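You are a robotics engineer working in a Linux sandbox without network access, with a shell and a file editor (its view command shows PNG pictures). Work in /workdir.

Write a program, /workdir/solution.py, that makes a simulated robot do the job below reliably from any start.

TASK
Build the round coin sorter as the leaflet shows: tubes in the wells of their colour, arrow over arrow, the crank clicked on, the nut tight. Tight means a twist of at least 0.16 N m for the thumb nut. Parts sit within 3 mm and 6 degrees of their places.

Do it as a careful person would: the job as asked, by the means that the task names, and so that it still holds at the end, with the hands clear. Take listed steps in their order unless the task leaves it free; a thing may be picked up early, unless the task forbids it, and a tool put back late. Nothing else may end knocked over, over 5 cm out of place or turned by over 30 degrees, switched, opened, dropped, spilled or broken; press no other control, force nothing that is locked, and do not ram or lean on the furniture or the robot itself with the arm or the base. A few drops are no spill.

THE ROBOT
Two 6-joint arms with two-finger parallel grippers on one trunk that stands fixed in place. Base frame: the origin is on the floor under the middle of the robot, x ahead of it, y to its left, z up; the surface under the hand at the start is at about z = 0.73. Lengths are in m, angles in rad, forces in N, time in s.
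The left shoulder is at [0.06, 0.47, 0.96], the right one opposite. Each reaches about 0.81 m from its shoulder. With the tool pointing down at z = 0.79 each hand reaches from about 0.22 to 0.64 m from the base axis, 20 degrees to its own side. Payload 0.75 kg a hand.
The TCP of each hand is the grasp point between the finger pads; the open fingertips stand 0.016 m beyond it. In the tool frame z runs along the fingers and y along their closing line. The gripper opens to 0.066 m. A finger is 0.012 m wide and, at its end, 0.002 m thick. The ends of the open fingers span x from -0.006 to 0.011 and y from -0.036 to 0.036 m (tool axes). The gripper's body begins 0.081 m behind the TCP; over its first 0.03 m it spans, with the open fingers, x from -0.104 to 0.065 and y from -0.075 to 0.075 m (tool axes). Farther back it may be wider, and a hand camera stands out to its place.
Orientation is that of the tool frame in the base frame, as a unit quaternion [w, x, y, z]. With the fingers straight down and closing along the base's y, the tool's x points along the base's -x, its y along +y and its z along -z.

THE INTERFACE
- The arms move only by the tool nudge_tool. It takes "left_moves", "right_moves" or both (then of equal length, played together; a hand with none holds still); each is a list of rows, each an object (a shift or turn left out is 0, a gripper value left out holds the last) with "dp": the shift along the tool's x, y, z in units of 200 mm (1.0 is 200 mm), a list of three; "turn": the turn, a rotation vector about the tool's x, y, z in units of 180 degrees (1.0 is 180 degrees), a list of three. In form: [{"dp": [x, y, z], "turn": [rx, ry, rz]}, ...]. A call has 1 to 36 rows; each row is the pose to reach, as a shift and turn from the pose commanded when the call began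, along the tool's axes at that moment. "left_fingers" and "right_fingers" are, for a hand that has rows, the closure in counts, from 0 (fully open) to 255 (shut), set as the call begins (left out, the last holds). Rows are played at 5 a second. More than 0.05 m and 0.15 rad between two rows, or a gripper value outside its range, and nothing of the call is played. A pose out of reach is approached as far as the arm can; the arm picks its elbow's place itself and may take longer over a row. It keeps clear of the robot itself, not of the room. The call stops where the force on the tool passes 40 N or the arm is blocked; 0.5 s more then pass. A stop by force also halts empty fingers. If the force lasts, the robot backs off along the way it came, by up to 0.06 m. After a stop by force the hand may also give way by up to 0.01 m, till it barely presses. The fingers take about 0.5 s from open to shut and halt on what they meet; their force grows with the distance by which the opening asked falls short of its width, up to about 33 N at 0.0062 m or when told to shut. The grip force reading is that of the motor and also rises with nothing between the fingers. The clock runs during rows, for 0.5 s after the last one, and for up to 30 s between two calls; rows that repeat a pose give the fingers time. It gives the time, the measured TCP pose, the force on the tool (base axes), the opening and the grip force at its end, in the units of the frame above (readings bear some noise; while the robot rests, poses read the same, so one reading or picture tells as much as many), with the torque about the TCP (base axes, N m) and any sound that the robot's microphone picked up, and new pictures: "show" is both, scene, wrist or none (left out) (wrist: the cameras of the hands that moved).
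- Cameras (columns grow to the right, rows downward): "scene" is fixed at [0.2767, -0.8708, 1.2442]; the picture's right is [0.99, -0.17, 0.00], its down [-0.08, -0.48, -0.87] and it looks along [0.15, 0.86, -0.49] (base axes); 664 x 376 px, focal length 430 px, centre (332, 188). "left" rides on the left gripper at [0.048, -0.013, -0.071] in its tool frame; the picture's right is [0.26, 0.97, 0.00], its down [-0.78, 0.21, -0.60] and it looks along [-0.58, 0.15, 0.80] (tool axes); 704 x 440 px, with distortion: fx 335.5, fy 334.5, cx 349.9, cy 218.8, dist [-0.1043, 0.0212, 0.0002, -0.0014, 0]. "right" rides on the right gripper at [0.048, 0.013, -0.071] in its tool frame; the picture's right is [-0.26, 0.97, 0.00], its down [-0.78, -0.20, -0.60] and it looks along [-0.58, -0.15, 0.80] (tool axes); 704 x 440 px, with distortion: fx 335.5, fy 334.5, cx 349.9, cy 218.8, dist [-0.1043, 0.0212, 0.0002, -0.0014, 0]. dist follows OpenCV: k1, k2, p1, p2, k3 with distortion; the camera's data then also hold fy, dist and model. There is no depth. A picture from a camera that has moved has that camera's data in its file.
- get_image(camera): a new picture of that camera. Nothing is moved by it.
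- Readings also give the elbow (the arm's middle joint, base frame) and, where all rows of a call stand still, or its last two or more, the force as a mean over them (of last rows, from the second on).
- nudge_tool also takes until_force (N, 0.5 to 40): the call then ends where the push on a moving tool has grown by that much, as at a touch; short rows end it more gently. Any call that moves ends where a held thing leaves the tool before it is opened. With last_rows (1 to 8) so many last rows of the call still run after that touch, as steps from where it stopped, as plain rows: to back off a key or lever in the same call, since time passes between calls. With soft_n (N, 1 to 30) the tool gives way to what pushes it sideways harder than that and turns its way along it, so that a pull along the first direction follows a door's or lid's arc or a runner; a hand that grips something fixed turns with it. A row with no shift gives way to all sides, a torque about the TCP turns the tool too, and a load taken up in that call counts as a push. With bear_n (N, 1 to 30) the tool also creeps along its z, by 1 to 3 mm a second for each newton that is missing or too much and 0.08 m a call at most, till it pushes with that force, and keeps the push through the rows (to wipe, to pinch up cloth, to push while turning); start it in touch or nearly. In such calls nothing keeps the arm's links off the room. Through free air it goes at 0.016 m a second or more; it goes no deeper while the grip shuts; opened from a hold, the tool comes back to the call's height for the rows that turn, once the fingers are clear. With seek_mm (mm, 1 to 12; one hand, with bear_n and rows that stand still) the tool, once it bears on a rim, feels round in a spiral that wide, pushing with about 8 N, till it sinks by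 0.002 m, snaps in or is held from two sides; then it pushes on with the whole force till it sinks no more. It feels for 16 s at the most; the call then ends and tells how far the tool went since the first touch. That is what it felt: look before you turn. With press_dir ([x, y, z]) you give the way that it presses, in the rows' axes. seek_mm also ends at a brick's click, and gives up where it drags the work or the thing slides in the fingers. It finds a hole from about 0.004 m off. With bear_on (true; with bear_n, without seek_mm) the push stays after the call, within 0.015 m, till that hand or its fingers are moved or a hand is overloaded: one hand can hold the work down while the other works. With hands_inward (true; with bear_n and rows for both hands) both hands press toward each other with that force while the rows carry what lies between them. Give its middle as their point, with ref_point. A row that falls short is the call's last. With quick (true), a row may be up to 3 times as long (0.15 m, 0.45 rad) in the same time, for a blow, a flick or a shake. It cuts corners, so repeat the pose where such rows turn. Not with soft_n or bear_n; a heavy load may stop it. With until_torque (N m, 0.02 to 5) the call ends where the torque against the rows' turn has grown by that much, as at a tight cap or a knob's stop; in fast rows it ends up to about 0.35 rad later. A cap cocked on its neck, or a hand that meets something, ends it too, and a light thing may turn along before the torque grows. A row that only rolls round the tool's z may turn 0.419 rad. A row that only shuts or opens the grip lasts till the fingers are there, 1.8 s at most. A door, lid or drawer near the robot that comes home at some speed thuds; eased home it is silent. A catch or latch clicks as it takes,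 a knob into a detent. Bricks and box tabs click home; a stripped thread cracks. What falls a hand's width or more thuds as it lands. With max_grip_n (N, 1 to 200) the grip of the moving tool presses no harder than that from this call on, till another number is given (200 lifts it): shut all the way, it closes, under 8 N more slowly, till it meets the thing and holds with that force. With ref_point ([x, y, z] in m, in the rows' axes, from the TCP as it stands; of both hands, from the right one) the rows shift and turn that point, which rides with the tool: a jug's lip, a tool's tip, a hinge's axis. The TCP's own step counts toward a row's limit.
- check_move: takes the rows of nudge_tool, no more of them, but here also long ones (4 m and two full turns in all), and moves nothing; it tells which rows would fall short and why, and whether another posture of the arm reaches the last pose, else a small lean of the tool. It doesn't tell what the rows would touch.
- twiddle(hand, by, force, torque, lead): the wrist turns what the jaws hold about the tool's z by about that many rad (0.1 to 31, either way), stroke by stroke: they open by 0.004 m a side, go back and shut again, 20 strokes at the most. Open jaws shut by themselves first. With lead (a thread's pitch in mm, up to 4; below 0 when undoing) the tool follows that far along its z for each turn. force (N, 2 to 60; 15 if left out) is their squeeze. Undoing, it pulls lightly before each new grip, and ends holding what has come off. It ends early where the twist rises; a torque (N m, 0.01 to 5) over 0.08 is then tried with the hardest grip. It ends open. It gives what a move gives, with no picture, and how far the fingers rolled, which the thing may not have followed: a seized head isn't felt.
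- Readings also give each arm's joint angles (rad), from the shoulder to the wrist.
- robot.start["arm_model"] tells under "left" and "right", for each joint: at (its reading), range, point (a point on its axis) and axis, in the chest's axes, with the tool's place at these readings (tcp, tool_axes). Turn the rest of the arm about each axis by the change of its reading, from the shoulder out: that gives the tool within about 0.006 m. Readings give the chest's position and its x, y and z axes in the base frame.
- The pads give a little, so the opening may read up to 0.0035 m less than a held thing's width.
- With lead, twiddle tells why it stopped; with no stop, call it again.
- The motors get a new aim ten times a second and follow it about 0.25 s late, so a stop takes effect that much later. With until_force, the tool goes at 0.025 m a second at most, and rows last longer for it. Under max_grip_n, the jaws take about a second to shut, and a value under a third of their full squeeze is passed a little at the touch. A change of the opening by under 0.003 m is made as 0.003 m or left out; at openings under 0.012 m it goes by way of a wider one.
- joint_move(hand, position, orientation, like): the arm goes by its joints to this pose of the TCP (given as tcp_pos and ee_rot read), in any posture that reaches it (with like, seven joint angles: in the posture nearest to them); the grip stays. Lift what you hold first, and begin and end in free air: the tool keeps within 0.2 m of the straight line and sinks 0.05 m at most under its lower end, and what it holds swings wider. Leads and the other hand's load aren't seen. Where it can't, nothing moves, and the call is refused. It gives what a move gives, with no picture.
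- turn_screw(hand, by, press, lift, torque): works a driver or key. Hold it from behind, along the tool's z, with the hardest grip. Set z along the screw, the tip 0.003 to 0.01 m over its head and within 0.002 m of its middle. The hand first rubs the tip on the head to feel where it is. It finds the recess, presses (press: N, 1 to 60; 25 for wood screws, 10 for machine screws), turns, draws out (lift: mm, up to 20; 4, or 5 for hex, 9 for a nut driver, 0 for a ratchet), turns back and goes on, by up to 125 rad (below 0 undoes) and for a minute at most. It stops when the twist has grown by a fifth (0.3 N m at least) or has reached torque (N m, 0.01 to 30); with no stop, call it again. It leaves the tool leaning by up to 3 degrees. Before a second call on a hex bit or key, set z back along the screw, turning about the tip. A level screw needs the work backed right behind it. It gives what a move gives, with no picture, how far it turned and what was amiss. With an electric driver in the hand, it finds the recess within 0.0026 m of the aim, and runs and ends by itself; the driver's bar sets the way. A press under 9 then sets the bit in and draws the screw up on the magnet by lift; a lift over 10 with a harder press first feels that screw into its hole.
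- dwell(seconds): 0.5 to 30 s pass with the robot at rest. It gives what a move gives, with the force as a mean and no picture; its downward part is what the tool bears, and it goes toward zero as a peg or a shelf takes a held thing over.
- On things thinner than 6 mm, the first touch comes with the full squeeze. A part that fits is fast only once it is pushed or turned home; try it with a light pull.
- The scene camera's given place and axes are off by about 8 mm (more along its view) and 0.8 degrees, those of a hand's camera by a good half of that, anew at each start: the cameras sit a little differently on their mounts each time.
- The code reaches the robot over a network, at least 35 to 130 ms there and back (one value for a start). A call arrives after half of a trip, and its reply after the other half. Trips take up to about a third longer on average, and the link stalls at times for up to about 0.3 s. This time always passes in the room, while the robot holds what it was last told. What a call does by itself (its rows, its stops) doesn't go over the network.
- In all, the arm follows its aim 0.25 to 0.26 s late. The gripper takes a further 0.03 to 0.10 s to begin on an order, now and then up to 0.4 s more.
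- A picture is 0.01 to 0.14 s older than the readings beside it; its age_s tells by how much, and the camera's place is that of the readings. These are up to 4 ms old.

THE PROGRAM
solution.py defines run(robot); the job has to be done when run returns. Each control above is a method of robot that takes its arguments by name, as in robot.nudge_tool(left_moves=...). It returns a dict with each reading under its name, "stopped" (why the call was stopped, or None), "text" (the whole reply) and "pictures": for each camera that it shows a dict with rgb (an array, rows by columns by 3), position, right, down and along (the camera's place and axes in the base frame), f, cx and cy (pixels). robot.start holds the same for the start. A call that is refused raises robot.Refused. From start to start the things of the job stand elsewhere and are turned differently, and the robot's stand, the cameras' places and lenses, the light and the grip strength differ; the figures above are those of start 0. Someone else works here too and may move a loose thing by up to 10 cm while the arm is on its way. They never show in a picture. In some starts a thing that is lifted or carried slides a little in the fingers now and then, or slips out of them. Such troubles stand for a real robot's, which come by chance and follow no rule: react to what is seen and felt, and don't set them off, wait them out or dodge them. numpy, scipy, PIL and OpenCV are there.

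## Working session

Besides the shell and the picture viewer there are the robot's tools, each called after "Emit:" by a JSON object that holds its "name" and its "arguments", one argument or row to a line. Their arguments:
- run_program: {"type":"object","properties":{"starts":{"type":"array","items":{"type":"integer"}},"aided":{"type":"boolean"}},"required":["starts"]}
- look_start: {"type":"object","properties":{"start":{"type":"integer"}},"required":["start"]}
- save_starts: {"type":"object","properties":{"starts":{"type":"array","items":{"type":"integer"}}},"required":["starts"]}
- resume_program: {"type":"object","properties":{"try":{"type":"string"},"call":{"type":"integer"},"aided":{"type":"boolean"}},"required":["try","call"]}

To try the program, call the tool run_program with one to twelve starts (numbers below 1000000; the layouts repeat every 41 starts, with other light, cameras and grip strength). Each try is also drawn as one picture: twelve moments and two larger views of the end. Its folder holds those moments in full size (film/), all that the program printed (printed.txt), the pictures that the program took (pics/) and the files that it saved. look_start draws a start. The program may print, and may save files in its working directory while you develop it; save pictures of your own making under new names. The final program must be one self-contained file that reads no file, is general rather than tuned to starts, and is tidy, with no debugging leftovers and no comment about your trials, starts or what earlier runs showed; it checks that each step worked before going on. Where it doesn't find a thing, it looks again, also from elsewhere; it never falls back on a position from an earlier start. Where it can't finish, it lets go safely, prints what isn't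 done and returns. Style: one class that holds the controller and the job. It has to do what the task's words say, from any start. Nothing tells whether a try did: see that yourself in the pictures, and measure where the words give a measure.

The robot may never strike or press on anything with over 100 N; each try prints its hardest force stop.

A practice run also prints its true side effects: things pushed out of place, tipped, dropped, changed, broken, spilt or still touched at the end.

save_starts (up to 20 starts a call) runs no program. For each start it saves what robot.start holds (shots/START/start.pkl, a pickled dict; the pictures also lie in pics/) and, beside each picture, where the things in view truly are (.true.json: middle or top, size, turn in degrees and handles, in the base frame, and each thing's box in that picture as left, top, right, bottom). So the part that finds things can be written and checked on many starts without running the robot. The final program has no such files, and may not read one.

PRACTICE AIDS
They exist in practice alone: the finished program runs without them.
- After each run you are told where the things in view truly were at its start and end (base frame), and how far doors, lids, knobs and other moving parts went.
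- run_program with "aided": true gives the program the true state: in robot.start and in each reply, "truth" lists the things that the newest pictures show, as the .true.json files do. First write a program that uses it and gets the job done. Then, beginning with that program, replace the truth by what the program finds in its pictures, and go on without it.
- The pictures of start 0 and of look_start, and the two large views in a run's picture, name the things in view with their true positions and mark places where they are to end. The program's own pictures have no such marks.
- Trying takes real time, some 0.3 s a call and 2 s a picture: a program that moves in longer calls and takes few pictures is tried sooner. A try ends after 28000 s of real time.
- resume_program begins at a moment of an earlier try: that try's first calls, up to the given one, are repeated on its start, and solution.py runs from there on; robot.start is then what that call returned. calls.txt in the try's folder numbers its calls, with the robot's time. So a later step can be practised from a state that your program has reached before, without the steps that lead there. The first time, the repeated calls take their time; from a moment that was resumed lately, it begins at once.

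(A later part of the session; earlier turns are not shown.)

```bash
cd /workdir && head -c 29000 src/d_job.py
```

```text
# ---------------------------------------------------------------- the controller and the job

BASE_TOP = 0.752              # defines the height of the program's own frame
TRAY_FLOOR = BASE_TOP - 18 * MM
PAD = np.array([1.5, 0, 10]) * MM          # the middle of a grip, in tool axes
WIDE_OPEN = 0.066
HOVER = 14 * MM               # how high over its mouth a part is aimed
PLUMB_REACH = 0.562           # how far out from the shoulder the hand can stand plumb on the nut
LOOSE = np.r_[5 * MM, 5 * MM, 1.5 * MM, 0.003, 0.003, 0.2]   # the play of a fit to a standing thing
SNUG = 0.12                   # N m: more than a nut that still runs free ever reads
TIGHT = 0.24                  # N m: what the nut needs, the wrist's own friction and a margin

# The hand's swing from its natural heading, its tilt and lean (degrees), the camera's distance.
FIRST_VIEWS = ((50, 0, 0, 0.24), (0, 28, 0, 0.22), (-50, 0, 0, 0.24), (0, 0, 0, 0.21))
CLOSE_VIEWS = ((15, 8, 18, 0.19), (70, 0, 0, 0.17), (0, 32, 0, 0.16), (-70, 0, 0, 0.17),
               (-15, 8, -18, 0.19))
# Where to look for the base, and for parts (mirrored for the right arm).
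BASE_AIMS = ((0.45, 0), (0.45, 0.13), (0.45, -0.13), (0.56, 0), (0.34, 0))
PART_AIMS = ((0.40, 0.26), (0.54, 0.26), (0.40, 0.42), (0.54, 0.42), (0.30, 0.34), (0.42, 0.12),
             (0.42, 0.56), (0.62, 0.34), (0.58, 0.12), (0.56, 0.56), (0.28, 0.14), (0.28, 0.52))


class Slipped(RuntimeError):
    """The held part has left the fingers."""


class CoinSorterBuilder:
    """Controls both arms and builds the sorter. A step that can't be done raises RuntimeError."""

    def __init__(self, robot):
        self.robot = robot
        self.arms = [make_arm(side, robot.start) for side in ('right', 'left')]
        self.poses = {}          # where each thing was last seen
        self.built = ['base']    # what belongs to the sorter so far
        self.base_views = []     # what the arms are calibrated from
        self.base_moves = set()  # the numbers of the views that show the base in a new place
        self.stand = None        # where the sorter is to stand
        self.builder = self.arms[1]   # the arm by whose camera the sorter's pose is known
        self.sounds = []
        self.note(robot.start)

    # ------------------------------------------------------------ moving

    def note(self, reading):
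        self.reading = reading
        self.sounds.append(str(reading.get('heard')))
        for arm in self.arms:
            w, *xyz = reading[arm.side + '_ee_rot']
            pose = frame(reading[arm.side + '_tcp_pos'], Rotation.from_quat([*xyz, w]).as_matrix())
            angles = np.array(reading[arm.side + '_joint angles'])[JOINTS] * arm.sense
            arm.joints = solve_joints(arm, forward, pose, angles)
            arm.opening = reading[arm.side + '_opening']

    def tool(self, arm):
        return true_forward(arm, arm.joints)[0]

    def relax(self, arm):
        """Command what just bears the arm's weight: it stops pressing, and its command is known."""
        arm.command = arm.joints + lead(arm, arm.joints, np.zeros(6))
        pose = forward(arm, arm.command)[0]
        try:
            self.note(self.robot.joint_move(
                hand=arm.side, position=pose[:3, 3].tolist(),
                orientation=np.roll(Rotation.from_matrix(pose[:3, :3]).as_quat(), 1).tolist(),
                like=self.reading[arm.side + '_joint angles']))
        except self.robot.Refused:
            arm.command = arm.joints

    def nudge(self, arm, steps, command, **options):
        """Play steps (shift and turn) that end at this joint command; tells whether all ran."""
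        rows = [{'dp': (s[:3] / 0.2).tolist(), 'turn': (s[3:] / np.pi).tolist()} for s in steps]
        self.note(self.robot.nudge_tool(**{arm.side + '_moves': rows}, **options))
        arm.command = command
        lost = 'left the tool' in str(self.reading['stopped'])
        cut_short = self.reading['stopped'] or 'out of reach' in self.reading['text']
        if cut_short:
            self.relax(arm)
        if arm.held and (lost or arm.opening < SHAPES[arm.held].width / 4):
            name, arm.held = arm.held, None
            self.poses[name] = upright((*self.tool(arm)[:2, 3], TRAY_FLOOR))
            raise Slipped(f'the {name} slipped out of the fingers')
        return not cut_short

    def play(self, arm, commands, opening=None, **options):
        """Pass through a list of joint commands; tells whether the arm got to the last."""
        rows, ahead = [arm.command], list(commands)[::-1]
        if opening is not None:
            options[arm.side + '_fingers'] = round(float(np.clip(1 - opening / WIDE_OPEN, 0, 1)) * 255)
        while ahead:
            step = step_between(forward(arm, rows[-1])[0], forward(arm, ahead[-1])[0])
            if np.linalg.norm(step[:3]) > 0.047 or np.linalg.norm(step[3:]) > 0.14:
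                ahead.append((rows[-1] + ahead[-1]) / 2)
            else:
                rows.append(ahead.pop())
        for first in range(1, len(rows), 36):
            chunk, origin = rows[first:first + 36], inverse(forward(arm, arm.command)[0])
            steps = [step_between(np.eye(4), origin @ forward(arm, row)[0]) for row in chunk]
            if not self.nudge(arm, steps, chunk[-1], **options):
                return False
        return True

    def roll(self, arm, angle, pace, **options):
        """Turn the wrist's last joint alone to this angle, by `pace` a row."""
        whole = angle - arm.command[5]
        angles = np.linspace(0, whole, int(abs(whole) / pace) + 2)
        steps = [np.r_[np.zeros(5), a] for a in [*angles[1:], whole]]
        return self.nudge(arm, steps, np.r_[arm.command[:5], angle], **options)

    def follow(self, arm, path, free=True, opening=None):
        """Follow a joint path with leading commands; in free air, learn what lead it takes."""
        path, commands = np.vstack([arm.joints, path]), []
        for i, joints in enumerate(path):
            ahead = path[min(i + 3, len(path) - 1)] - path[max(i - 1, 0)]
            arm.direction = np.where(np.abs(ahead) > 0.002, np.sign(ahead), arm.direction)
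            commands.append(joints + lead(arm, joints, arm.direction))
        done = self.play(arm, commands + commands[-1:], opening)
        if done and free and np.abs(path[-1] - arm.joints).max() > 0.04:
            self.relax(arm)
            return False
        if done and free:
            miss = 0.25 * np.clip(path[-1] - arm.joints, -0.008, 0.008)
            arm.friction += [miss * (arm.direction > 0), miss * (arm.direction < 0)]
        return done

    def glide(self, arm, goals, speed, free=True, opening=None):
        """Take the tool along straight lines through the goal poses."""
        start, joints, path = self.tool(arm), arm.joints, []
        for goal in goals:
            step = step_between(start, goal)
            count = int(max(np.linalg.norm(step[:3]) / (0.2 * speed),
                            np.linalg.norm(step[3:]) / 0.1)) + 1
            shares = np.arange(1, count + 1) / count
            for share in shares - 0.1 * np.sin(2 * np.pi * shares):
                pose = within_reach(arm, moved(start, step * share))
                joints = solve_joints(arm, true_forward, pose, joints)
                path.append(joints)
            # Where the short way round would wind the wrist past its stop, it goes the long way.
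            for joints, share in zip(path[-count:], shares * (wrap(joints[5]) - joints[5])):
                joints[5] += share
            start = goal
        return self.follow(arm, path, free, opening)

    def fly(self, arm, goal, opening=None):
        """Go to the goal by way of a height at which hand and load clear everything."""
        hang = 20 * MM + (SHAPES[arm.held].grips[0][0][2] if arm.held else 0)
        tops = [pose[2, 3] + form.height for form, pose in self.things(without=[arm.held])]
        height = max([TRAY_FLOOR + 0.092, *tops]) + hang + 12 * MM
        for _ in range(2):
            route = [raised(pose, height - pose[2, 3]) for pose in (self.tool(arm), goal)
                     if pose[2, 3] < height]
            if self.glide(arm, route + [goal], 0.16, opening=opening):
                return
        raise RuntimeError(f'the {arm.side} arm was stopped on its way')

    def park(self, arm):
        spot = arm.shoulder * [1, 0.85, 0] + [0.27, 0, 1.0]
        if np.linalg.norm(self.tool(arm)[:3, 3] - spot) > 0.04:
            axes = pointing_down(heading(arm, spot), 0)
            self.fly(arm, frame(spot, axes), None if arm.held else WIDE_OPEN)

    def travel(self, arm, goal, opening=None):
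        """Get the other arm out of the way and go to the goal."""
        self.park(self.arms[arm is self.arms[0]])
        self.fly(arm, goal, opening)

    def miss(self, arm, goal, point):
        """The shift that would bring the tool's `point` to where the goal has it, and the turn."""
        tool = self.tool(arm)
        return np.r_[carry(goal, point) - carry(tool, point), step_between(tool, goal)[3:]]

    def settle(self, arm, goal, point, tolerance):
        """Correct the command until the tool's `point` is over where the goal has it."""
        for _ in range(8):
            miss, going = self.miss(arm, goal, point), False
            if np.linalg.norm(miss[:2]) > 4 * MM or np.linalg.norm(miss[3:5]) > 1.5 * DEG:
                going = self.glide(arm, [goal], 0.04)
            elif np.linalg.norm(miss[:2]) > tolerance or abs(miss[5]) > 0.45 * DEG:
                going = self.play(arm, [arm.command + 0.8 * wrist_step(arm, point, miss[[0, 1, 5]])] * 2)
            if not going:
                break

    def about_to_sink(self, arm):
        """The arm's command, with the shoulder's friction taken up for a move downward."""
        return arm.command + (arm.joints + lead(arm, arm.joints, SINKING) - arm.command) * SINKING

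    def lower(self, arm, goal, point, stride, steer=True):
        """Go down by strides until the tool's `point` is as low as the goal has it, or is held up.

        With `steer`, the wrist keeps it over its place on the way. Returns the height that lacks.
        """
        command, miss = self.about_to_sink(arm), self.miss(arm, goal, point)
        commanded = -miss[2]
        while -miss[2] > 1.2 * MM:
            pushing = self.reading[arm.side + '_contact_force'][2] > 8
            if -miss[2] - commanded > (6 if pushing else 13) * MM:
                break
            depth = min(-miss[2], stride)
            below = within_reach(arm, raised(true_forward(arm, command)[0], -depth), limit=0.594)
            command = (solve_joints(arm, true_forward, below, command)
                       + steer * 0.8 * wrist_step(arm, point, miss[[0, 1, 5]]))
            going = self.play(arm, [*np.linspace(arm.command, command, int(depth / (4 * MM)) + 2)[1:],
                                    command])
            miss, commanded = self.miss(arm, goal, point), commanded - depth
            if not going:
                break
        return -miss[2]

    def sway_down(self, arm, point, depth):
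        """Take the tool's `point` down slowly and in small circles, so that it finds a close fit.

        Only the shoulder goes down: the other joints would push aside what lands on the rim.
        """
        start, whole = self.about_to_sink(arm), -SINKING * depth / point_jacobian(arm, point)[2, 1]
        commands = []
        for share in np.linspace(0, 1, 35)[1:]:
            x, y = polar(2.5 * MM * min(10 * share, 1, 10 - 10 * share), 6 * 360 * share)
            commands.append(start + share * whole + wrist_step(arm, point, [x, y, 0]))
        self.play(arm, commands + commands[-1:])

    def is_borne(self, arm):
        """Press down lightly; tells whether something holds the tool up."""
        before, resting = self.tool(arm)[2, 3], self.about_to_sink(arm)
        self.play(arm, [resting - SINKING * 9 * MM / point_jacobian(arm, PAD)[2, 1]] * 3)
        sunk = before - self.tool(arm)[2, 3]
        self.relax(arm)
        return sunk < 5 * MM

    def set_fingers(self, arm, opening, squeeze=FULL_SQUEEZE):
        self.play(arm, [arm.command] * 3, opening, max_grip_n=squeeze)

    def nearer_arm(self, point):
        """The free arm that has the shorter way to the point."""
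        return min(self.arms, key=lambda arm: (bool(arm.held), np.linalg.norm(point - arm.shoulder)))

    # ------------------------------------------------------------ looking

    def things(self, names=None, without=()):
        return [(SHAPES[name], self.poses[name]) for name in (self.poses if names is None else names)
                if name not in without]

    def look(self, arm):
        picture = self.robot.get_image(camera=arm.side)['pictures'][arm.side]
        joints = solve_joints(arm, forward, camera_pose(picture) @ inverse(arm.mount), arm.joints)
        view = make_view(picture, true_forward(arm, joints)[0], true_mount(arm), arm.opening,
                         arm.gains, 4 if arm.calibrated else 14)
        view.arm, view.joints = arm, joints
        return view

    def look_at(self, arm, target, distance, swing=0, tilt=0, lean=0):
        """Go where the camera has the target between the open fingers, and take a picture.

        The hand tilts less than asked where that would bring it into line with the forearm.
        """
        eye = arm.mount[:3, 3]
        sight = np.array([10, 0, 16]) * MM - eye
        for tilt in range(tilt, -1, -4):
            axes = pointing_down(heading(arm, target) + swing * DEG, tilt * DEG, lean * DEG)
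            pose = frame(target - axes @ (eye + distance * sight / np.linalg.norm(sight)), axes)
            if solve_joints(arm, true_forward, pose, arm.joints)[4] > 0.3:
                break
        self.travel(arm, within_reach(arm, pose, np.asarray(target)), WIDE_OPEN)
        return self.look(arm)

    def spot(self, view, name, centre, radius, any_yaw=False):
        """The pose of the named loose part if it shows within `radius` of the centre."""
        form = SHAPES[name]
        # A pillar is the likeliest to be seen where there is none, so it crowds out only its kind.
        others = self.things(without=[name] if name in PILLARS else [name, *PILLARS])
        rivals = [Record(painted=form.painted, colour=SHAPES[tube].colour) for tube in TUBES
                  if name in TUBES and 0 < abs(SHAPES[tube].width - form.width) < 5 * MM]
        yaws = np.arange(-30, 31, 5) * DEG + (yaw_of(self.poses[name]) if name in self.poses else 0)
        if any_yaw:
            yaws = np.arange(-0.5, 0.5, 7.5 * DEG / max(form.period, 1)) * form.period
        for found in sightings(view, form, centre, radius, yaws, LOOSE,
                               count=6 if name in PILLARS else 3):
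            position = found.pose[:3, 3]
            if (found.share > 0.62 and found.colour > 0.35
                    and found.seen > (35 if found.whole > 0.7 else 100)
                    and -7 * MM < position[2] - centre[2] < 4 * MM
                    and all(colour_match(view, r, found.pose[None]) < found.colour for r in rivals)
                    and all(np.linalg.norm(position - p[:3, 3]) > 15 * MM for _, p in others)):
                return upright(position, yaw_of(found.pose) if form.period else 0)
        return None

    def survey(self, arm, names):
        """Look over the arm's side of the table until the named parts are found."""
        for x, y in PART_AIMS:
            if all(name in self.poses for name in names):
                return
            aim = np.array([x, y * np.sign(arm.shoulder[1]), TRAY_FLOOR])
            view = self.look_at(arm, aim, 0.33)
            for name in names:
                if name not in self.poses:
                    pose = self.spot(view, name, aim, 0.21)
                    if pose is not None:
                        self.poses[name] = pose

    def search(self, name):
        """Look for a missing part: first near where it was, then all over the table, twice."""
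        last = self.poses.pop(name, self.poses['base'])[:2, 3]
        aims = [(x, y * side) for x, y in PART_AIMS for side in (-1, 1)]
        for swing in (0, 60):
            for aim in [last, *sorted(aims, key=lambda aim: np.linalg.norm(aim - last))]:
                aim = np.r_[aim, TRAY_FLOOR]
                view = self.look_at(self.nearer_arm(aim), aim, 0.3, swing)
                pose = self.spot(view, name, aim, 0.13, any_yaw=True)
                if pose is not None:
                    self.poses[name] = pose
                    return
        raise RuntimeError(f'the {name} was not found')

    # ------------------------------------------------------------ calibration

    def sight_base(self, view, centre, radius, yaws):
        """Find the bare base in a view whose camera pose is only roughly known, and keep it."""
        spread = np.r_[[0.02] * 3, 0.08, 0.08, 0.2]
        for height in (0, 0.02, -0.02):
            for found in sightings(view, SHAPES['base'], centre + UP * height, radius, yaws, spread):
                if found.share < 0.4:
                    continue
                found = fit(view, [(SHAPES['base'], found.pose)], spread)
                # The gauge plate has the same ring of holes.
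                rival = fit(view, [(SHAPES['gauge plate'], raised(found.pose, -4 * MM))], spread)
                if found.share > max(0.7, rival.share) and found.seen > 250:
                    self.base_views.append(Record(arm=view.arm, joints=view.joints,
                                                  base=inverse(view.camera) @ found.pose))
                    return found.pose
        return None

    def fit_calibration(self, moves):
        """Find the errors of both arms and the base's places with which its views agree best.

        `moves` holds the numbers of the views that show the base in a new place.
        """
        def seen_base(view, calibration):
            return (true_forward(view.arm, view.joints, calibration)[0]
                    @ true_mount(view.arm, calibration) @ view.base)

        def misfits(x):
            rows = []
            for number, view in enumerate(self.base_views):
                bx, by, yaw = x[38:].reshape(-1, 3)[sum(move <= number for move in moves) - 1]
                seen = seen_base(view, x[:19] if view.arm is self.arms[0] else x[19:38])
                rows.append(step_between(upright((bx, by, BASE_TOP), yaw), seen) / VIEW_SPREAD)
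            return np.concatenate([*rows, x[:38] / np.tile(CALIBRATION_SPREAD, 2)])

        guess = [arm.calibration for arm in self.arms]
        for view in (self.base_views[move] for move in sorted(moves)):
            pose = seen_base(view, view.arm.calibration)
            guess.append([*pose[:2, 3], yaw_of(pose)])
        return least_squares(misfits, np.concatenate(guess), method='lm', x_scale=0.01, ftol=1e-4)

    def solve_calibration(self):
        """Calibrate the arms from the views of the base; tells whether these agree.

        Someone may have moved the base between two of them.
        """
        best, count = self.fit_calibration(self.base_moves), len(self.base_views)
        if np.abs(best.fun).max() > 6:
            fits = {move: self.fit_calibration(self.base_moves | {move})
                    for move in range(max(count - 4, 0), count)}
            move = min(fits, key=lambda move: fits[move].cost)
            if fits[move].cost < best.cost / 3:
                self.base_moves.add(move)
                best = fits[move]
        self.arms[0].calibration, self.arms[1].calibration = best.x[:19], best.x[19:38]
        self.poses['base'] = upright((*best.x[-3:-1], BASE_TOP), best.x[-1])
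        return np.abs(best.fun).max() < 20

    def find_base(self, arm):
        known = [self.poses['base'][:2, 3]] if 'base' in self.poses else []
        for yaws in (np.arange(-30, 31, 5), np.arange(-180, 180, 5)):
            for aim in [*known, *BASE_AIMS]:
                aim = np.r_[aim, BASE_TOP]
                view = self.look_at(arm, aim, 0.3, tilt=5)
                pose = self.sight_base(view, aim, 0.15, yaws * DEG)
                if pose is not None:
                    grey = np.median(sample(view.image, pixels(view, carry(
                        inverse(view.camera) @ pose, SHAPES['base'].painted))), axis=0)
                    gains = arm.gains * SHAPES['base'].colour / grey
                    arm.gains = gains / gains.mean()
                    return
        raise RuntimeError('the base was not found')

    def circle_base(self, arm, views):
        """Look at the base from several sides, each aimed by what the others have taught."""
        self.find_base(arm)
        for swing, tilt, lean, distance in views:
            self.solve_calibration()
            base = self.poses['base']
            view = self.look_at(arm, base[:3, 3], distance, swing, tilt, lean)
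            yaws = yaw_of(base) + np.arange(-8, 9, 2) * DEG
            if self.sight_base(view, base[:3, 3], 0.035, yaws) is None:
                self.base_moves.add(len(self.base_views))
                self.find_base(arm)
        arm.calibrated = True
        return self.solve_calibration()

    def calibrate(self, views):
        """Calibrate both arms on the base; begin anew if its views don't agree."""
        for _ in range(3):
            self.base_moves.add(len(self.base_views))
            if all(self.circle_base(arm, views) for arm in self.arms):
                return
            self.base_views, self.base_moves = [], set()
            for arm in self.arms:
                arm.calibration, arm.calibrated = np.zeros(19), False
        raise RuntimeError('the views of the base do not agree')

    # ------------------------------------------------------------ gripping

    def plan_grip(self, arm, name, goal):
        """The tool's pose in the part's axes that best suits both where it is and its goal."""
        form = SHAPES[name]
        options = [(frame(point, pointing_down(yaw, tilt * DEG)) @ frame(-PAD), yaw, tilt)
                   for point, yaw in form.grips for tilt in range(0, 41, 4)]
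        grips = np.array([option[0] for option in options])
        cost = np.array([float(option[2]) for option in options])
        for pose, play in ((self.poses[name], 12 * MM), (goal, 4 * MM)):
            tools = pose @ grips
            swing = [wrap(yaw_of(pose) + yaw - heading(arm, pose[:3, 3])) for _, yaw, _ in options]
            cost += 5 * np.square(swing) + 1000 * (np.abs(swing) > 130 * DEG)
            excess = np.array([stretch(arm, raised(tool, 20 * MM)) for tool in tools]) - REACH
            cost += 10 * np.maximum(excess / MM + 4, 0)
            points = (hand_points(form.width + play) @ tools[:, :3, :3].transpose(0, 2, 1)
                      + tools[:, None, :3, 3])
            near = [(f, at) for f, at in self.things(without=[name])
                    if np.linalg.norm(at[:2, 3] - pose[:2, 3]) < 0.2]
            gap = clearance(points, near) / MM
            cost += 2 * np.maximum(4 - gap, 0) + 12 * np.maximum(1 - gap, 0)
        return grips[cost.argmin()]

    def grasp(self, arm, name, tool):
        """Come down on the part with the tool at this pose and shut the fingers on it."""
        form = SHAPES[name]
        above = max(self.poses[name][2, 3] + form.solids[0].high - carry(tool, PAD)[2], 0) + 16 * MM
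        self.glide(arm, [raised(tool, above)], 0.08, opening=min(form.width + 12 * MM, WIDE_OPEN))
        self.settle(arm, raised(tool, above), PAD, 1.5 * MM)
        if self.lower(arm, tool, PAD, 15 * MM) > 4 * MM:
            return False
        self.settle(arm, tool, PAD, 1 * MM)
        self.set_fingers(arm, 0, form.squeeze)
        return abs(arm.opening - form.width) < 5 * MM

    def release(self, arm, name):
        """Open the fingers a little and draw them up off the part."""
        arm.held = None
        self.set_fingers(arm, SHAPES[name].width + SHAPES[name].slack)
        self.glide(arm, [raised(self.tool(arm), 35 * MM)], 0.05)

    # ------------------------------------------------------------ the sorter's stand

    def seat_of(self, name):
        anchor = 'gauge plate' if 'gauge plate' in self.built else 'base'
        return self.poses[anchor] @ inverse(SHAPES[anchor].seat) @ SHAPES[name].seat

    def shift_sorter(self, shift):
        for name in self.built:
            self.poses[name] = shift @ self.poses[name]

    def check_sorter(self, view, pivot, others=()):
        """Bring the sorter's pose up to date, most exactly at the pivot; tells whether it is there."""
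        spread = np.r_[2 * MM, 2 * MM, 0.7 * MM, 0.002, 0.002, 0.02]
        covered = TUBES if len(self.built) > len(TUBES) + len(PILLARS) else ()
        for reaches in (NEAR, (14, *FAR)):
            found = fit(view, self.things(self.built, covered), spread, [*others, *self.things(covered)],
                        reaches, pivot)
            if found.share > 0.45:
                break
        if found.seen > 60 and found.share > 0.45:
            self.shift_sorter(upright(pivot + found.step[:3], found.step[5]) @ frame(-pivot))
        return found.share > 0.38

    def find_sorter(self, newest=()):
        """Look for the sorter with a free arm; returns how far it is from where it was."""
        base = self.poses['base']
        riders = placed(self.things([*self.built[1:], *newest]), inverse(base))
        yaws = yaw_of(base) + np.arange(-40, 41, 5) * DEG
        for aim in [base[:2, 3], *BASE_AIMS]:
            aim = np.r_[aim, BASE_TOP]
            arm = self.nearer_arm(aim)
            view = self.look_at(arm, aim, 0.33)
            for found in sightings(view, SHAPES['base'], aim, 0.13, yaws, LOOSE, riders):
                if found.share > 0.42 and found.seen > 150 and abs(found.step[2]) < 7 * MM:
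                    self.shift_sorter(upright(found.pose[:3, 3], yaw_of(found.pose)) @ inverse(base))
                    return np.linalg.norm(found.pose[:2, 3] - base[:2, 3])
        raise RuntimeError('the sorter was not found')

    def working_spot(self):
        """Where on the free table between the parts both arms reach the base, one of them plumb."""
        base, shoulder = self.poses['base'][:3, 3], self.arms[1].shoulder
        discs = np.array([[*carry(pose, [*solid.centre, 0])[:2], solid.radius]
                          for form, pose in self.things(without=['base']) for solid in form.solids])
        x = min(base[0], (discs[:, 0] - discs[:, 2]).min() + 0.095)
        on_left = discs[:, 1] > base[1]
        most = max(base[1], (discs[:, 1] - discs[:, 2])[on_left].min(initial=1) - 0.13)
        least = min(base[1], (discs[:, 1] + discs[:, 2])[~on_left].max(initial=-1) + 0.125)
        plumb = shoulder[1] - np.sqrt(PLUMB_REACH ** 2 - (x - shoulder[0]) ** 2)
        y = max(plumb, 0.015) if most > min(plumb, -least) else -plumb
        return upright((x, np.clip(y, least, most), BASE_TOP))

    def pull_sorter(self, tolerance):
        """Slide the sorter to the working spot: by the web between two wells, or by a tube."""
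        handle = [name for name in self.built if name == 'base' or name in TUBES][-1]
        for _ in range(0 if 'gauge plate' in self.built else 5):
            base, pose = self.poses['base'], self.poses[handle]
            if np.linalg.norm(self.stand[:2, 3] - base[:2, 3]) < tolerance:
                return
            arm = self.nearer_arm(base[:3, 3])
            if self.check_sorter(self.look_at(arm, base[:3, 3], 0.22), pose[:3, 3]):
                pose = self.poses[handle]
                goal = self.stand @ inverse(self.poses['base']) @ pose
                grip = self.plan_grip(arm, handle, goal)
                self.travel(arm, raised(pose @ grip, 0.04))
                if self.grasp(arm, handle, pose @ grip):
                    self.drag(arm, goal @ grip)
                    shift = self.tool(arm) @ inverse(pose @ grip)
                    self.shift_sorter(upright((*shift[:2, 3], 0), yaw_of(shift)))
                self.release(arm, handle)
            self.find_sorter()

    def drag(self, arm, goal):
        """Slide what the arm grips over the table, making up for the lag that its friction brings."""
        start, lag = self.tool(arm), np.zeros(6)
        for share in (0.25, 0.5, 0.75, 1, 1):
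            target = moved(start, share * step_between(start, goal))
            self.glide(arm, [moved(target, lag)], 0.04, free=False)
            lag[:2] = np.clip(lag + step_between(self.tool(arm), target), -0.025, 0.025)[:2]
        self.relax(arm)

    # ------------------------------------------------------------ assembling

    def check_grip(self, view):
        """Measure how the held part sits in the fingers."""
        arm, form = view.arm, HELD_SHAPES[view.arm.held]
        local = Record(**{**vars(view), 'camera': inverse(view.tool) @ view.camera})
        sorter = placed(self.things(self.built), inverse(view.tool))
        spread = n
```

```bash
cd /workdir && tail -c +28800 src/d_job.py
```

```text
, HELD_SHAPES[view.arm.held]
        local = Record(**{**vars(view), 'camera': inverse(view.tool) @ view.camera})
        sorter = placed(self.things(self.built), inverse(view.tool))
        spread = np.r_[3 * MM, 1 * MM, 3 * MM, 2 * DEG, 5 * DEG, 3 * DEG]

        def fit_from(grip):
            return fit(local, [(form, grip)], spread, sorter, FAR, PAD)

        found = fit_from(arm.grip)
        if found.share < 0.8:
            spins = np.arange(-15, 16, 2.5) if form.period else [0]
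            turns = [frame(PAD, turn([0, pitch * DEG, 0]) @ turn(UP * spin * DEG))
                     for pitch in range(-24, 25, 3) for spin in spins]
            shifts = [frame(np.array([x, y, z]) * 1.5 * MM)
                      for x in range(-6, 7) for y in (-1, 0, 1) for z in range(-10, 11)]
            slides = (np.array(shifts)[:, None] @ turns).reshape(-1, 4, 4) @ frame(-PAD) @ arm.grip
            guesses = best_poses(local, [(form, np.eye(4))], slides, 1.2 * MM, 5, sorter)
            best = max(map(fit_from, guesses), key=lambda f: f.share, default=found)
            found = best if best.share > found.share + 0.1 else found
        if found.share > 0.55:
            arm.grip = found.pose
        return found

    def look_closely(self, arm, name):
        """The part's pose as the hand sees it from just above; None if it is no longer there."""
        form, pose = SHAPES[name], self.poses[name]
        tool = pose @ self.plan_grip(arm, name, self.seat_of(name))
        self.travel(arm, tool @ frame(UP * -(0.035 + form.height - form.grips[0][0][2])), WIDE_OPEN)
        view, sorter = self.look(arm), self.things(self.built)
        if np.linalg.norm(pose[:2, 3] - self.seat_of(name)[:2, 3]) < 10 * MM:
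            # The part is in its place already, but may sit high or askew there.
            found = fit(view, [(form, pose)], np.r_[[3 * MM] * 3, [2 * DEG] * 3], sorter, FAR)
            return found.pose if found.share > 0.45 else None
        found = fit(view, [(form, pose)], LOOSE, sorter, FAR)
        if found.share > 0.72 and found.seen > 60:
            return upright(found.pose[:3, 3], yaw_of(found.pose) if form.period else 0)
        return self.spot(view, name, pose[:3, 3], 12 * MM)

    def pick(self, arm, name):
        """Take the part and lift it; tells whether it is held."""
        pose = self.look_closely(arm, name)
        if pose is None:
            self.search(name)
            return False
        self.poses[name] = pose
        if not self.grasp(arm, name, pose @ self.plan_grip(arm, name, self.seat_of(name))):
            self.release(arm, name)
            return False
        arm.held, arm.grip = name, inverse(self.tool(arm)) @ pose
        self.glide(arm, [raised(self.tool(arm), 20 * MM)], 0.03, free=False)
        return True

    def set_down(self, arm, pose):
        """Steer the held part down into this pose from just above; returns the height that lacks."""
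        entry, foot, goal = SHAPES[arm.held].entry, arm.grip[:3, 3], pose @ inverse(arm.grip)
        above = raised(goal, entry + 1.5 * MM)
        if arm.held in TUBES:
            sinking = point_jacobian(arm, foot)[:3] @ SINKING
            above = frame(sinking / sinking[2] * 3 * MM) @ raised(goal, entry)
        self.settle(arm, raised(goal, entry + HOVER), foot, 3 * MM)
        if self.lower(arm, above, foot, 4 * MM) > 5 * MM:
            return -self.miss(arm, goal, foot)[2]
        self.settle(arm, above, foot, 0.9 * MM)
        if arm.held in TUBES:
            self.sway_down(arm, foot, 6.5 * MM - self.miss(arm, above, foot)[2])
        return self.lower(arm, goal, foot, 5 * MM, steer=False)

    def insert(self, arm, name):
        """Bring the held part over its place, aim it by the camera and lower it home."""
        form, hidden = SHAPES[name], False

        def hovering():
            return raised(self.seat_of(name), form.entry + HOVER) @ inverse(arm.grip)

        def sorter_is_there():
            view = self.look(arm)
            self.check_grip(view)
            mouth = self.seat_of(name)[:3, 3] + UP * form.entry
            return self.check_sorter(view, mouth, [(form, view.tool @ arm.grip)])

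        for attempt in range(10):
            self.travel(arm, hovering())
            if form.squeeze < FULL_SQUEEZE:
                self.set_fingers(arm, 0)
            if not sorter_is_there() and not hidden:
                hidden = self.find_sorter() < 4 * MM
                if stretch(arm, hovering()) > REACH:
                    self.pull_sorter(12 * MM)
                continue
            home = self.set_down(arm, self.seat_of(name)) < min(3.5 + 0.7 * attempt, 7) * MM
            if home and (sorter_is_there() or self.is_borne(arm)):
                self.poses[name] = self.tool(arm) @ arm.grip
                return
            hidden = False
            self.glide(arm, [hovering()], 0.03, free=False)
        raise RuntimeError(f'the {name} does not go into its place')

    def click_on(self, arm):
        """Push the held crank straight down, harder and harder; tells whether it snapped on."""
        give = true_forward(arm, arm.joints)[1][2] / STIFFNESS
        resting, before = arm.joints + lead(arm, arm.joints, SINKING), len(self.sounds)
        snapped = False
        for force in np.arange(8, 34, 3):
            played = self.play(arm, [resting - give * force] * 3)
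            snapped = any('snap' in sound or 'click' in sound for sound in self.sounds[before:])
            if snapped or not played:
                break
        self.play(arm, [resting] * 2)
        return snapped

    def tighten(self, arm):
        """Turn the held nut on by small steps and return the twist that it takes.

        Only a few steps follow once it resists: the fingers would wring themselves off it.
        """
        twists = [0, 0]
        while (arm.command[5] < ROLL_LIMIT and min(twists[-2:]) < TIGHT and len(twists) < 16
               and sum(twist > SNUG for twist in twists) < 4):
            self.roll(arm, arm.command[5] + 0.04, 0.1)
            twists.append(self.reading[arm.side + '_wrist_torque'][2])
        return min(twists[-2:])

    def grip_nut(self, arm):
        """Wind the wrist back and take the nut, plumb over the spindle; tells whether it is held."""
        form = SHAPES['thumb nut']
        self.roll(arm, -ROLL_LIMIT, 0.4)
        tool, spot = self.tool(arm), carry(self.seat_of('thumb nut'), [0, 0, 11 * MM])
        plumb = within_reach(arm, frame(spot, pointing_down(np.arctan2(-tool[0, 1], tool[1, 1]), 0)))
        if abs(tool[2, 3] - spot[2]) > 2.5 * MM:
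            self.glide(arm, [plumb], 0.03)
        self.settle(arm, plumb, PAD * UP, 1.2 * MM)
        self.set_fingers(arm, 0)
        return abs(arm.opening - form.width) < 4 * MM

    def screw_on(self):
        """Run the nut down with the wrist, stroke by stroke; tells whether it is then tight."""
        form, twist = SHAPES['thumb nut'], 0
        spot = self.seat_of('thumb nut')[:3, 3]
        arm = self.nearer_arm(spot)
        if not self.check_sorter(self.look_at(arm, spot, 0.16), spot):
            self.find_sorter()
            return False
        spot = self.seat_of('thumb nut')[:3, 3] + UP * 45 * MM
        self.travel(arm, frame(spot, pointing_down(heading(arm, spot), 0)), form.width + form.slack)
        for _ in range(12):
            if twist >= TIGHT or not self.grip_nut(arm):
                break
            if twist > SNUG or not self.roll(arm, ROLL_LIMIT - 0.4, 0.2, until_torque=0.1):
                twist = self.tighten(arm)
            self.set_fingers(arm, form.width + form.slack)
        self.release(arm, 'thumb nut')
        self.builder = arm
        return twist >= TIGHT

    def inspect(self, arm, name, depth=0.0):
        """Tell by looking whether the part sits in its place; None if it isn't seen there at all."""
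        form, verdict = SHAPES[name], None
        spread = np.r_[1 * MM, 1 * MM, 2 * MM, 1 * DEG, 1 * DEG, 5 * DEG]
        for swing in (0, 50, -50):
            top = carry(self.seat_of(name), UP * form.height)
            view = self.look_at(arm, top, 0.21, swing, tilt=8)
            if not self.check_sorter(view, top, [(form, self.seat_of(name))]):
                self.poses[name] = self.seat_of(name)
                self.find_sorter([name])
                continue
            place, sorter = raised(self.seat_of(name), -depth), self.things(self.built, [name])
            guesses = [raised(place, height) @ upright((0, 0, 0), yaw * DEG)
                       for height in np.arange(0, form.entry + 4 * MM, 4 * MM)
                       for yaw in ((0, 10, 20) if name == 'thumb nut' else (0,))]
            fits = [fit(view, [(form, guess)], spread, sorter) for guess in guesses]
            for found in fits:
                found.seated = np.linalg.norm(found.pose[:3, 3] - place[:3, 3]) < 2.6 * MM
            found = max(fits, key=lambda f: f.share + 0.08 * f.seated)
            if found.share > 0.5:
                self.poses[name], verdict = found.pose, found.seated
            if verdict:
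                break
        return verdict

    def take_over(self, arm, name):
        """Let the arm see the sorter from where it will hold the part, which may hide it then."""
        mouth = raised(self.seat_of(name), SHAPES[name].entry)
        self.travel(arm, raised(mouth, 30 * MM) @ self.plan_grip(arm, name, self.seat_of(name)))
        if self.check_sorter(self.look(arm), mouth[:3, 3]):
            self.builder = arm
        else:
            self.find_sorter()

    def fit_part(self, name):
        """One attempt to take the part and put it in; tells whether it then sits in its place."""
        self.pull_sorter(30 * MM)
        arm = self.nearer_arm(self.poses[name][:3, 3])
        if arm is not self.builder:
            self.take_over(arm, name)
        if not self.pick(arm, name):
            return False
        self.insert(arm, name)
        clicked = name == 'crank' and self.click_on(arm)
        self.release(arm, name)
        seated = self.inspect(arm, name)
        # A crank that has clicked and a nut on its thread would lift what is under them: they stay.
        return {'crank': clicked, 'thumb nut': seated is not None}.get(name, seated)

    def mount(self, name):
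        if name not in self.poses:
            self.search(name)
        for _ in range(6):
            try:
                if self.fit_part(name):
                    self.built.append(name)
                    return
            except Slipped:
                self.search(name)
        raise RuntimeError(f'the {name} could not be put in')

    def prepare(self):
        right, left = self.arms
        for arm in self.arms:
            self.relax(arm)
        self.calibrate(FIRST_VIEWS)
        self.survey(left, [*TUBES, *PILLARS, 'coin wheel'])
        self.survey(right, ['gauge plate', 'hopper ring', 'crank', 'collar', 'thumb nut'])
        pillars = sorted((self.poses.pop(name) for name in PILLARS if name in self.poses),
                         key=lambda pose: np.linalg.norm(pose[:3, 3] - left.shoulder))
        self.poses.update(zip(PILLARS, pillars))
        self.stand = self.working_spot()
        self.pull_sorter(12 * MM)
        self.calibrate(CLOSE_VIEWS)

    def build(self):
        self.prepare()
        for name in PARTS:
            self.mount(name)
        if not any(self.screw_on() for _ in range(3)):
            raise RuntimeError('the thumb nut did not come tight')
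        if not self.inspect(self.builder, 'thumb nut', THREAD):
            raise RuntimeError('the thumb nut is tight, but was not seen down on the collar')

    def withdraw(self, arm):
        """Put back what the arm still holds, let go, and take the hand clear."""
        name = arm.held
        if name:
            self.travel(arm, raised(self.poses[name], SHAPES[name].entry + HOVER) @ inverse(arm.grip))
            self.set_down(arm, self.poses[name])
            self.release(arm, name)
        self.park(arm)

    def run(self):
        try:
            self.build()
        except (RuntimeError, self.robot.Refused) as error:
            missing = [name for name in PARTS if name not in self.built]
            print(f'Not done: {error}. Parts not in place: {", ".join(missing) or "none"}.')
        else:
            print('The coin sorter is built and its nut is tight.')
        for arm in sorted(self.arms, key=lambda arm: not arm.held):
            try:
                self.withdraw(arm)
            except (RuntimeError, self.robot.Refused) as error:
                print(f'The {arm.side} hand is not clear: {error}.')


def run(robot):
    CoinSorterBuilder(robot).run()
```

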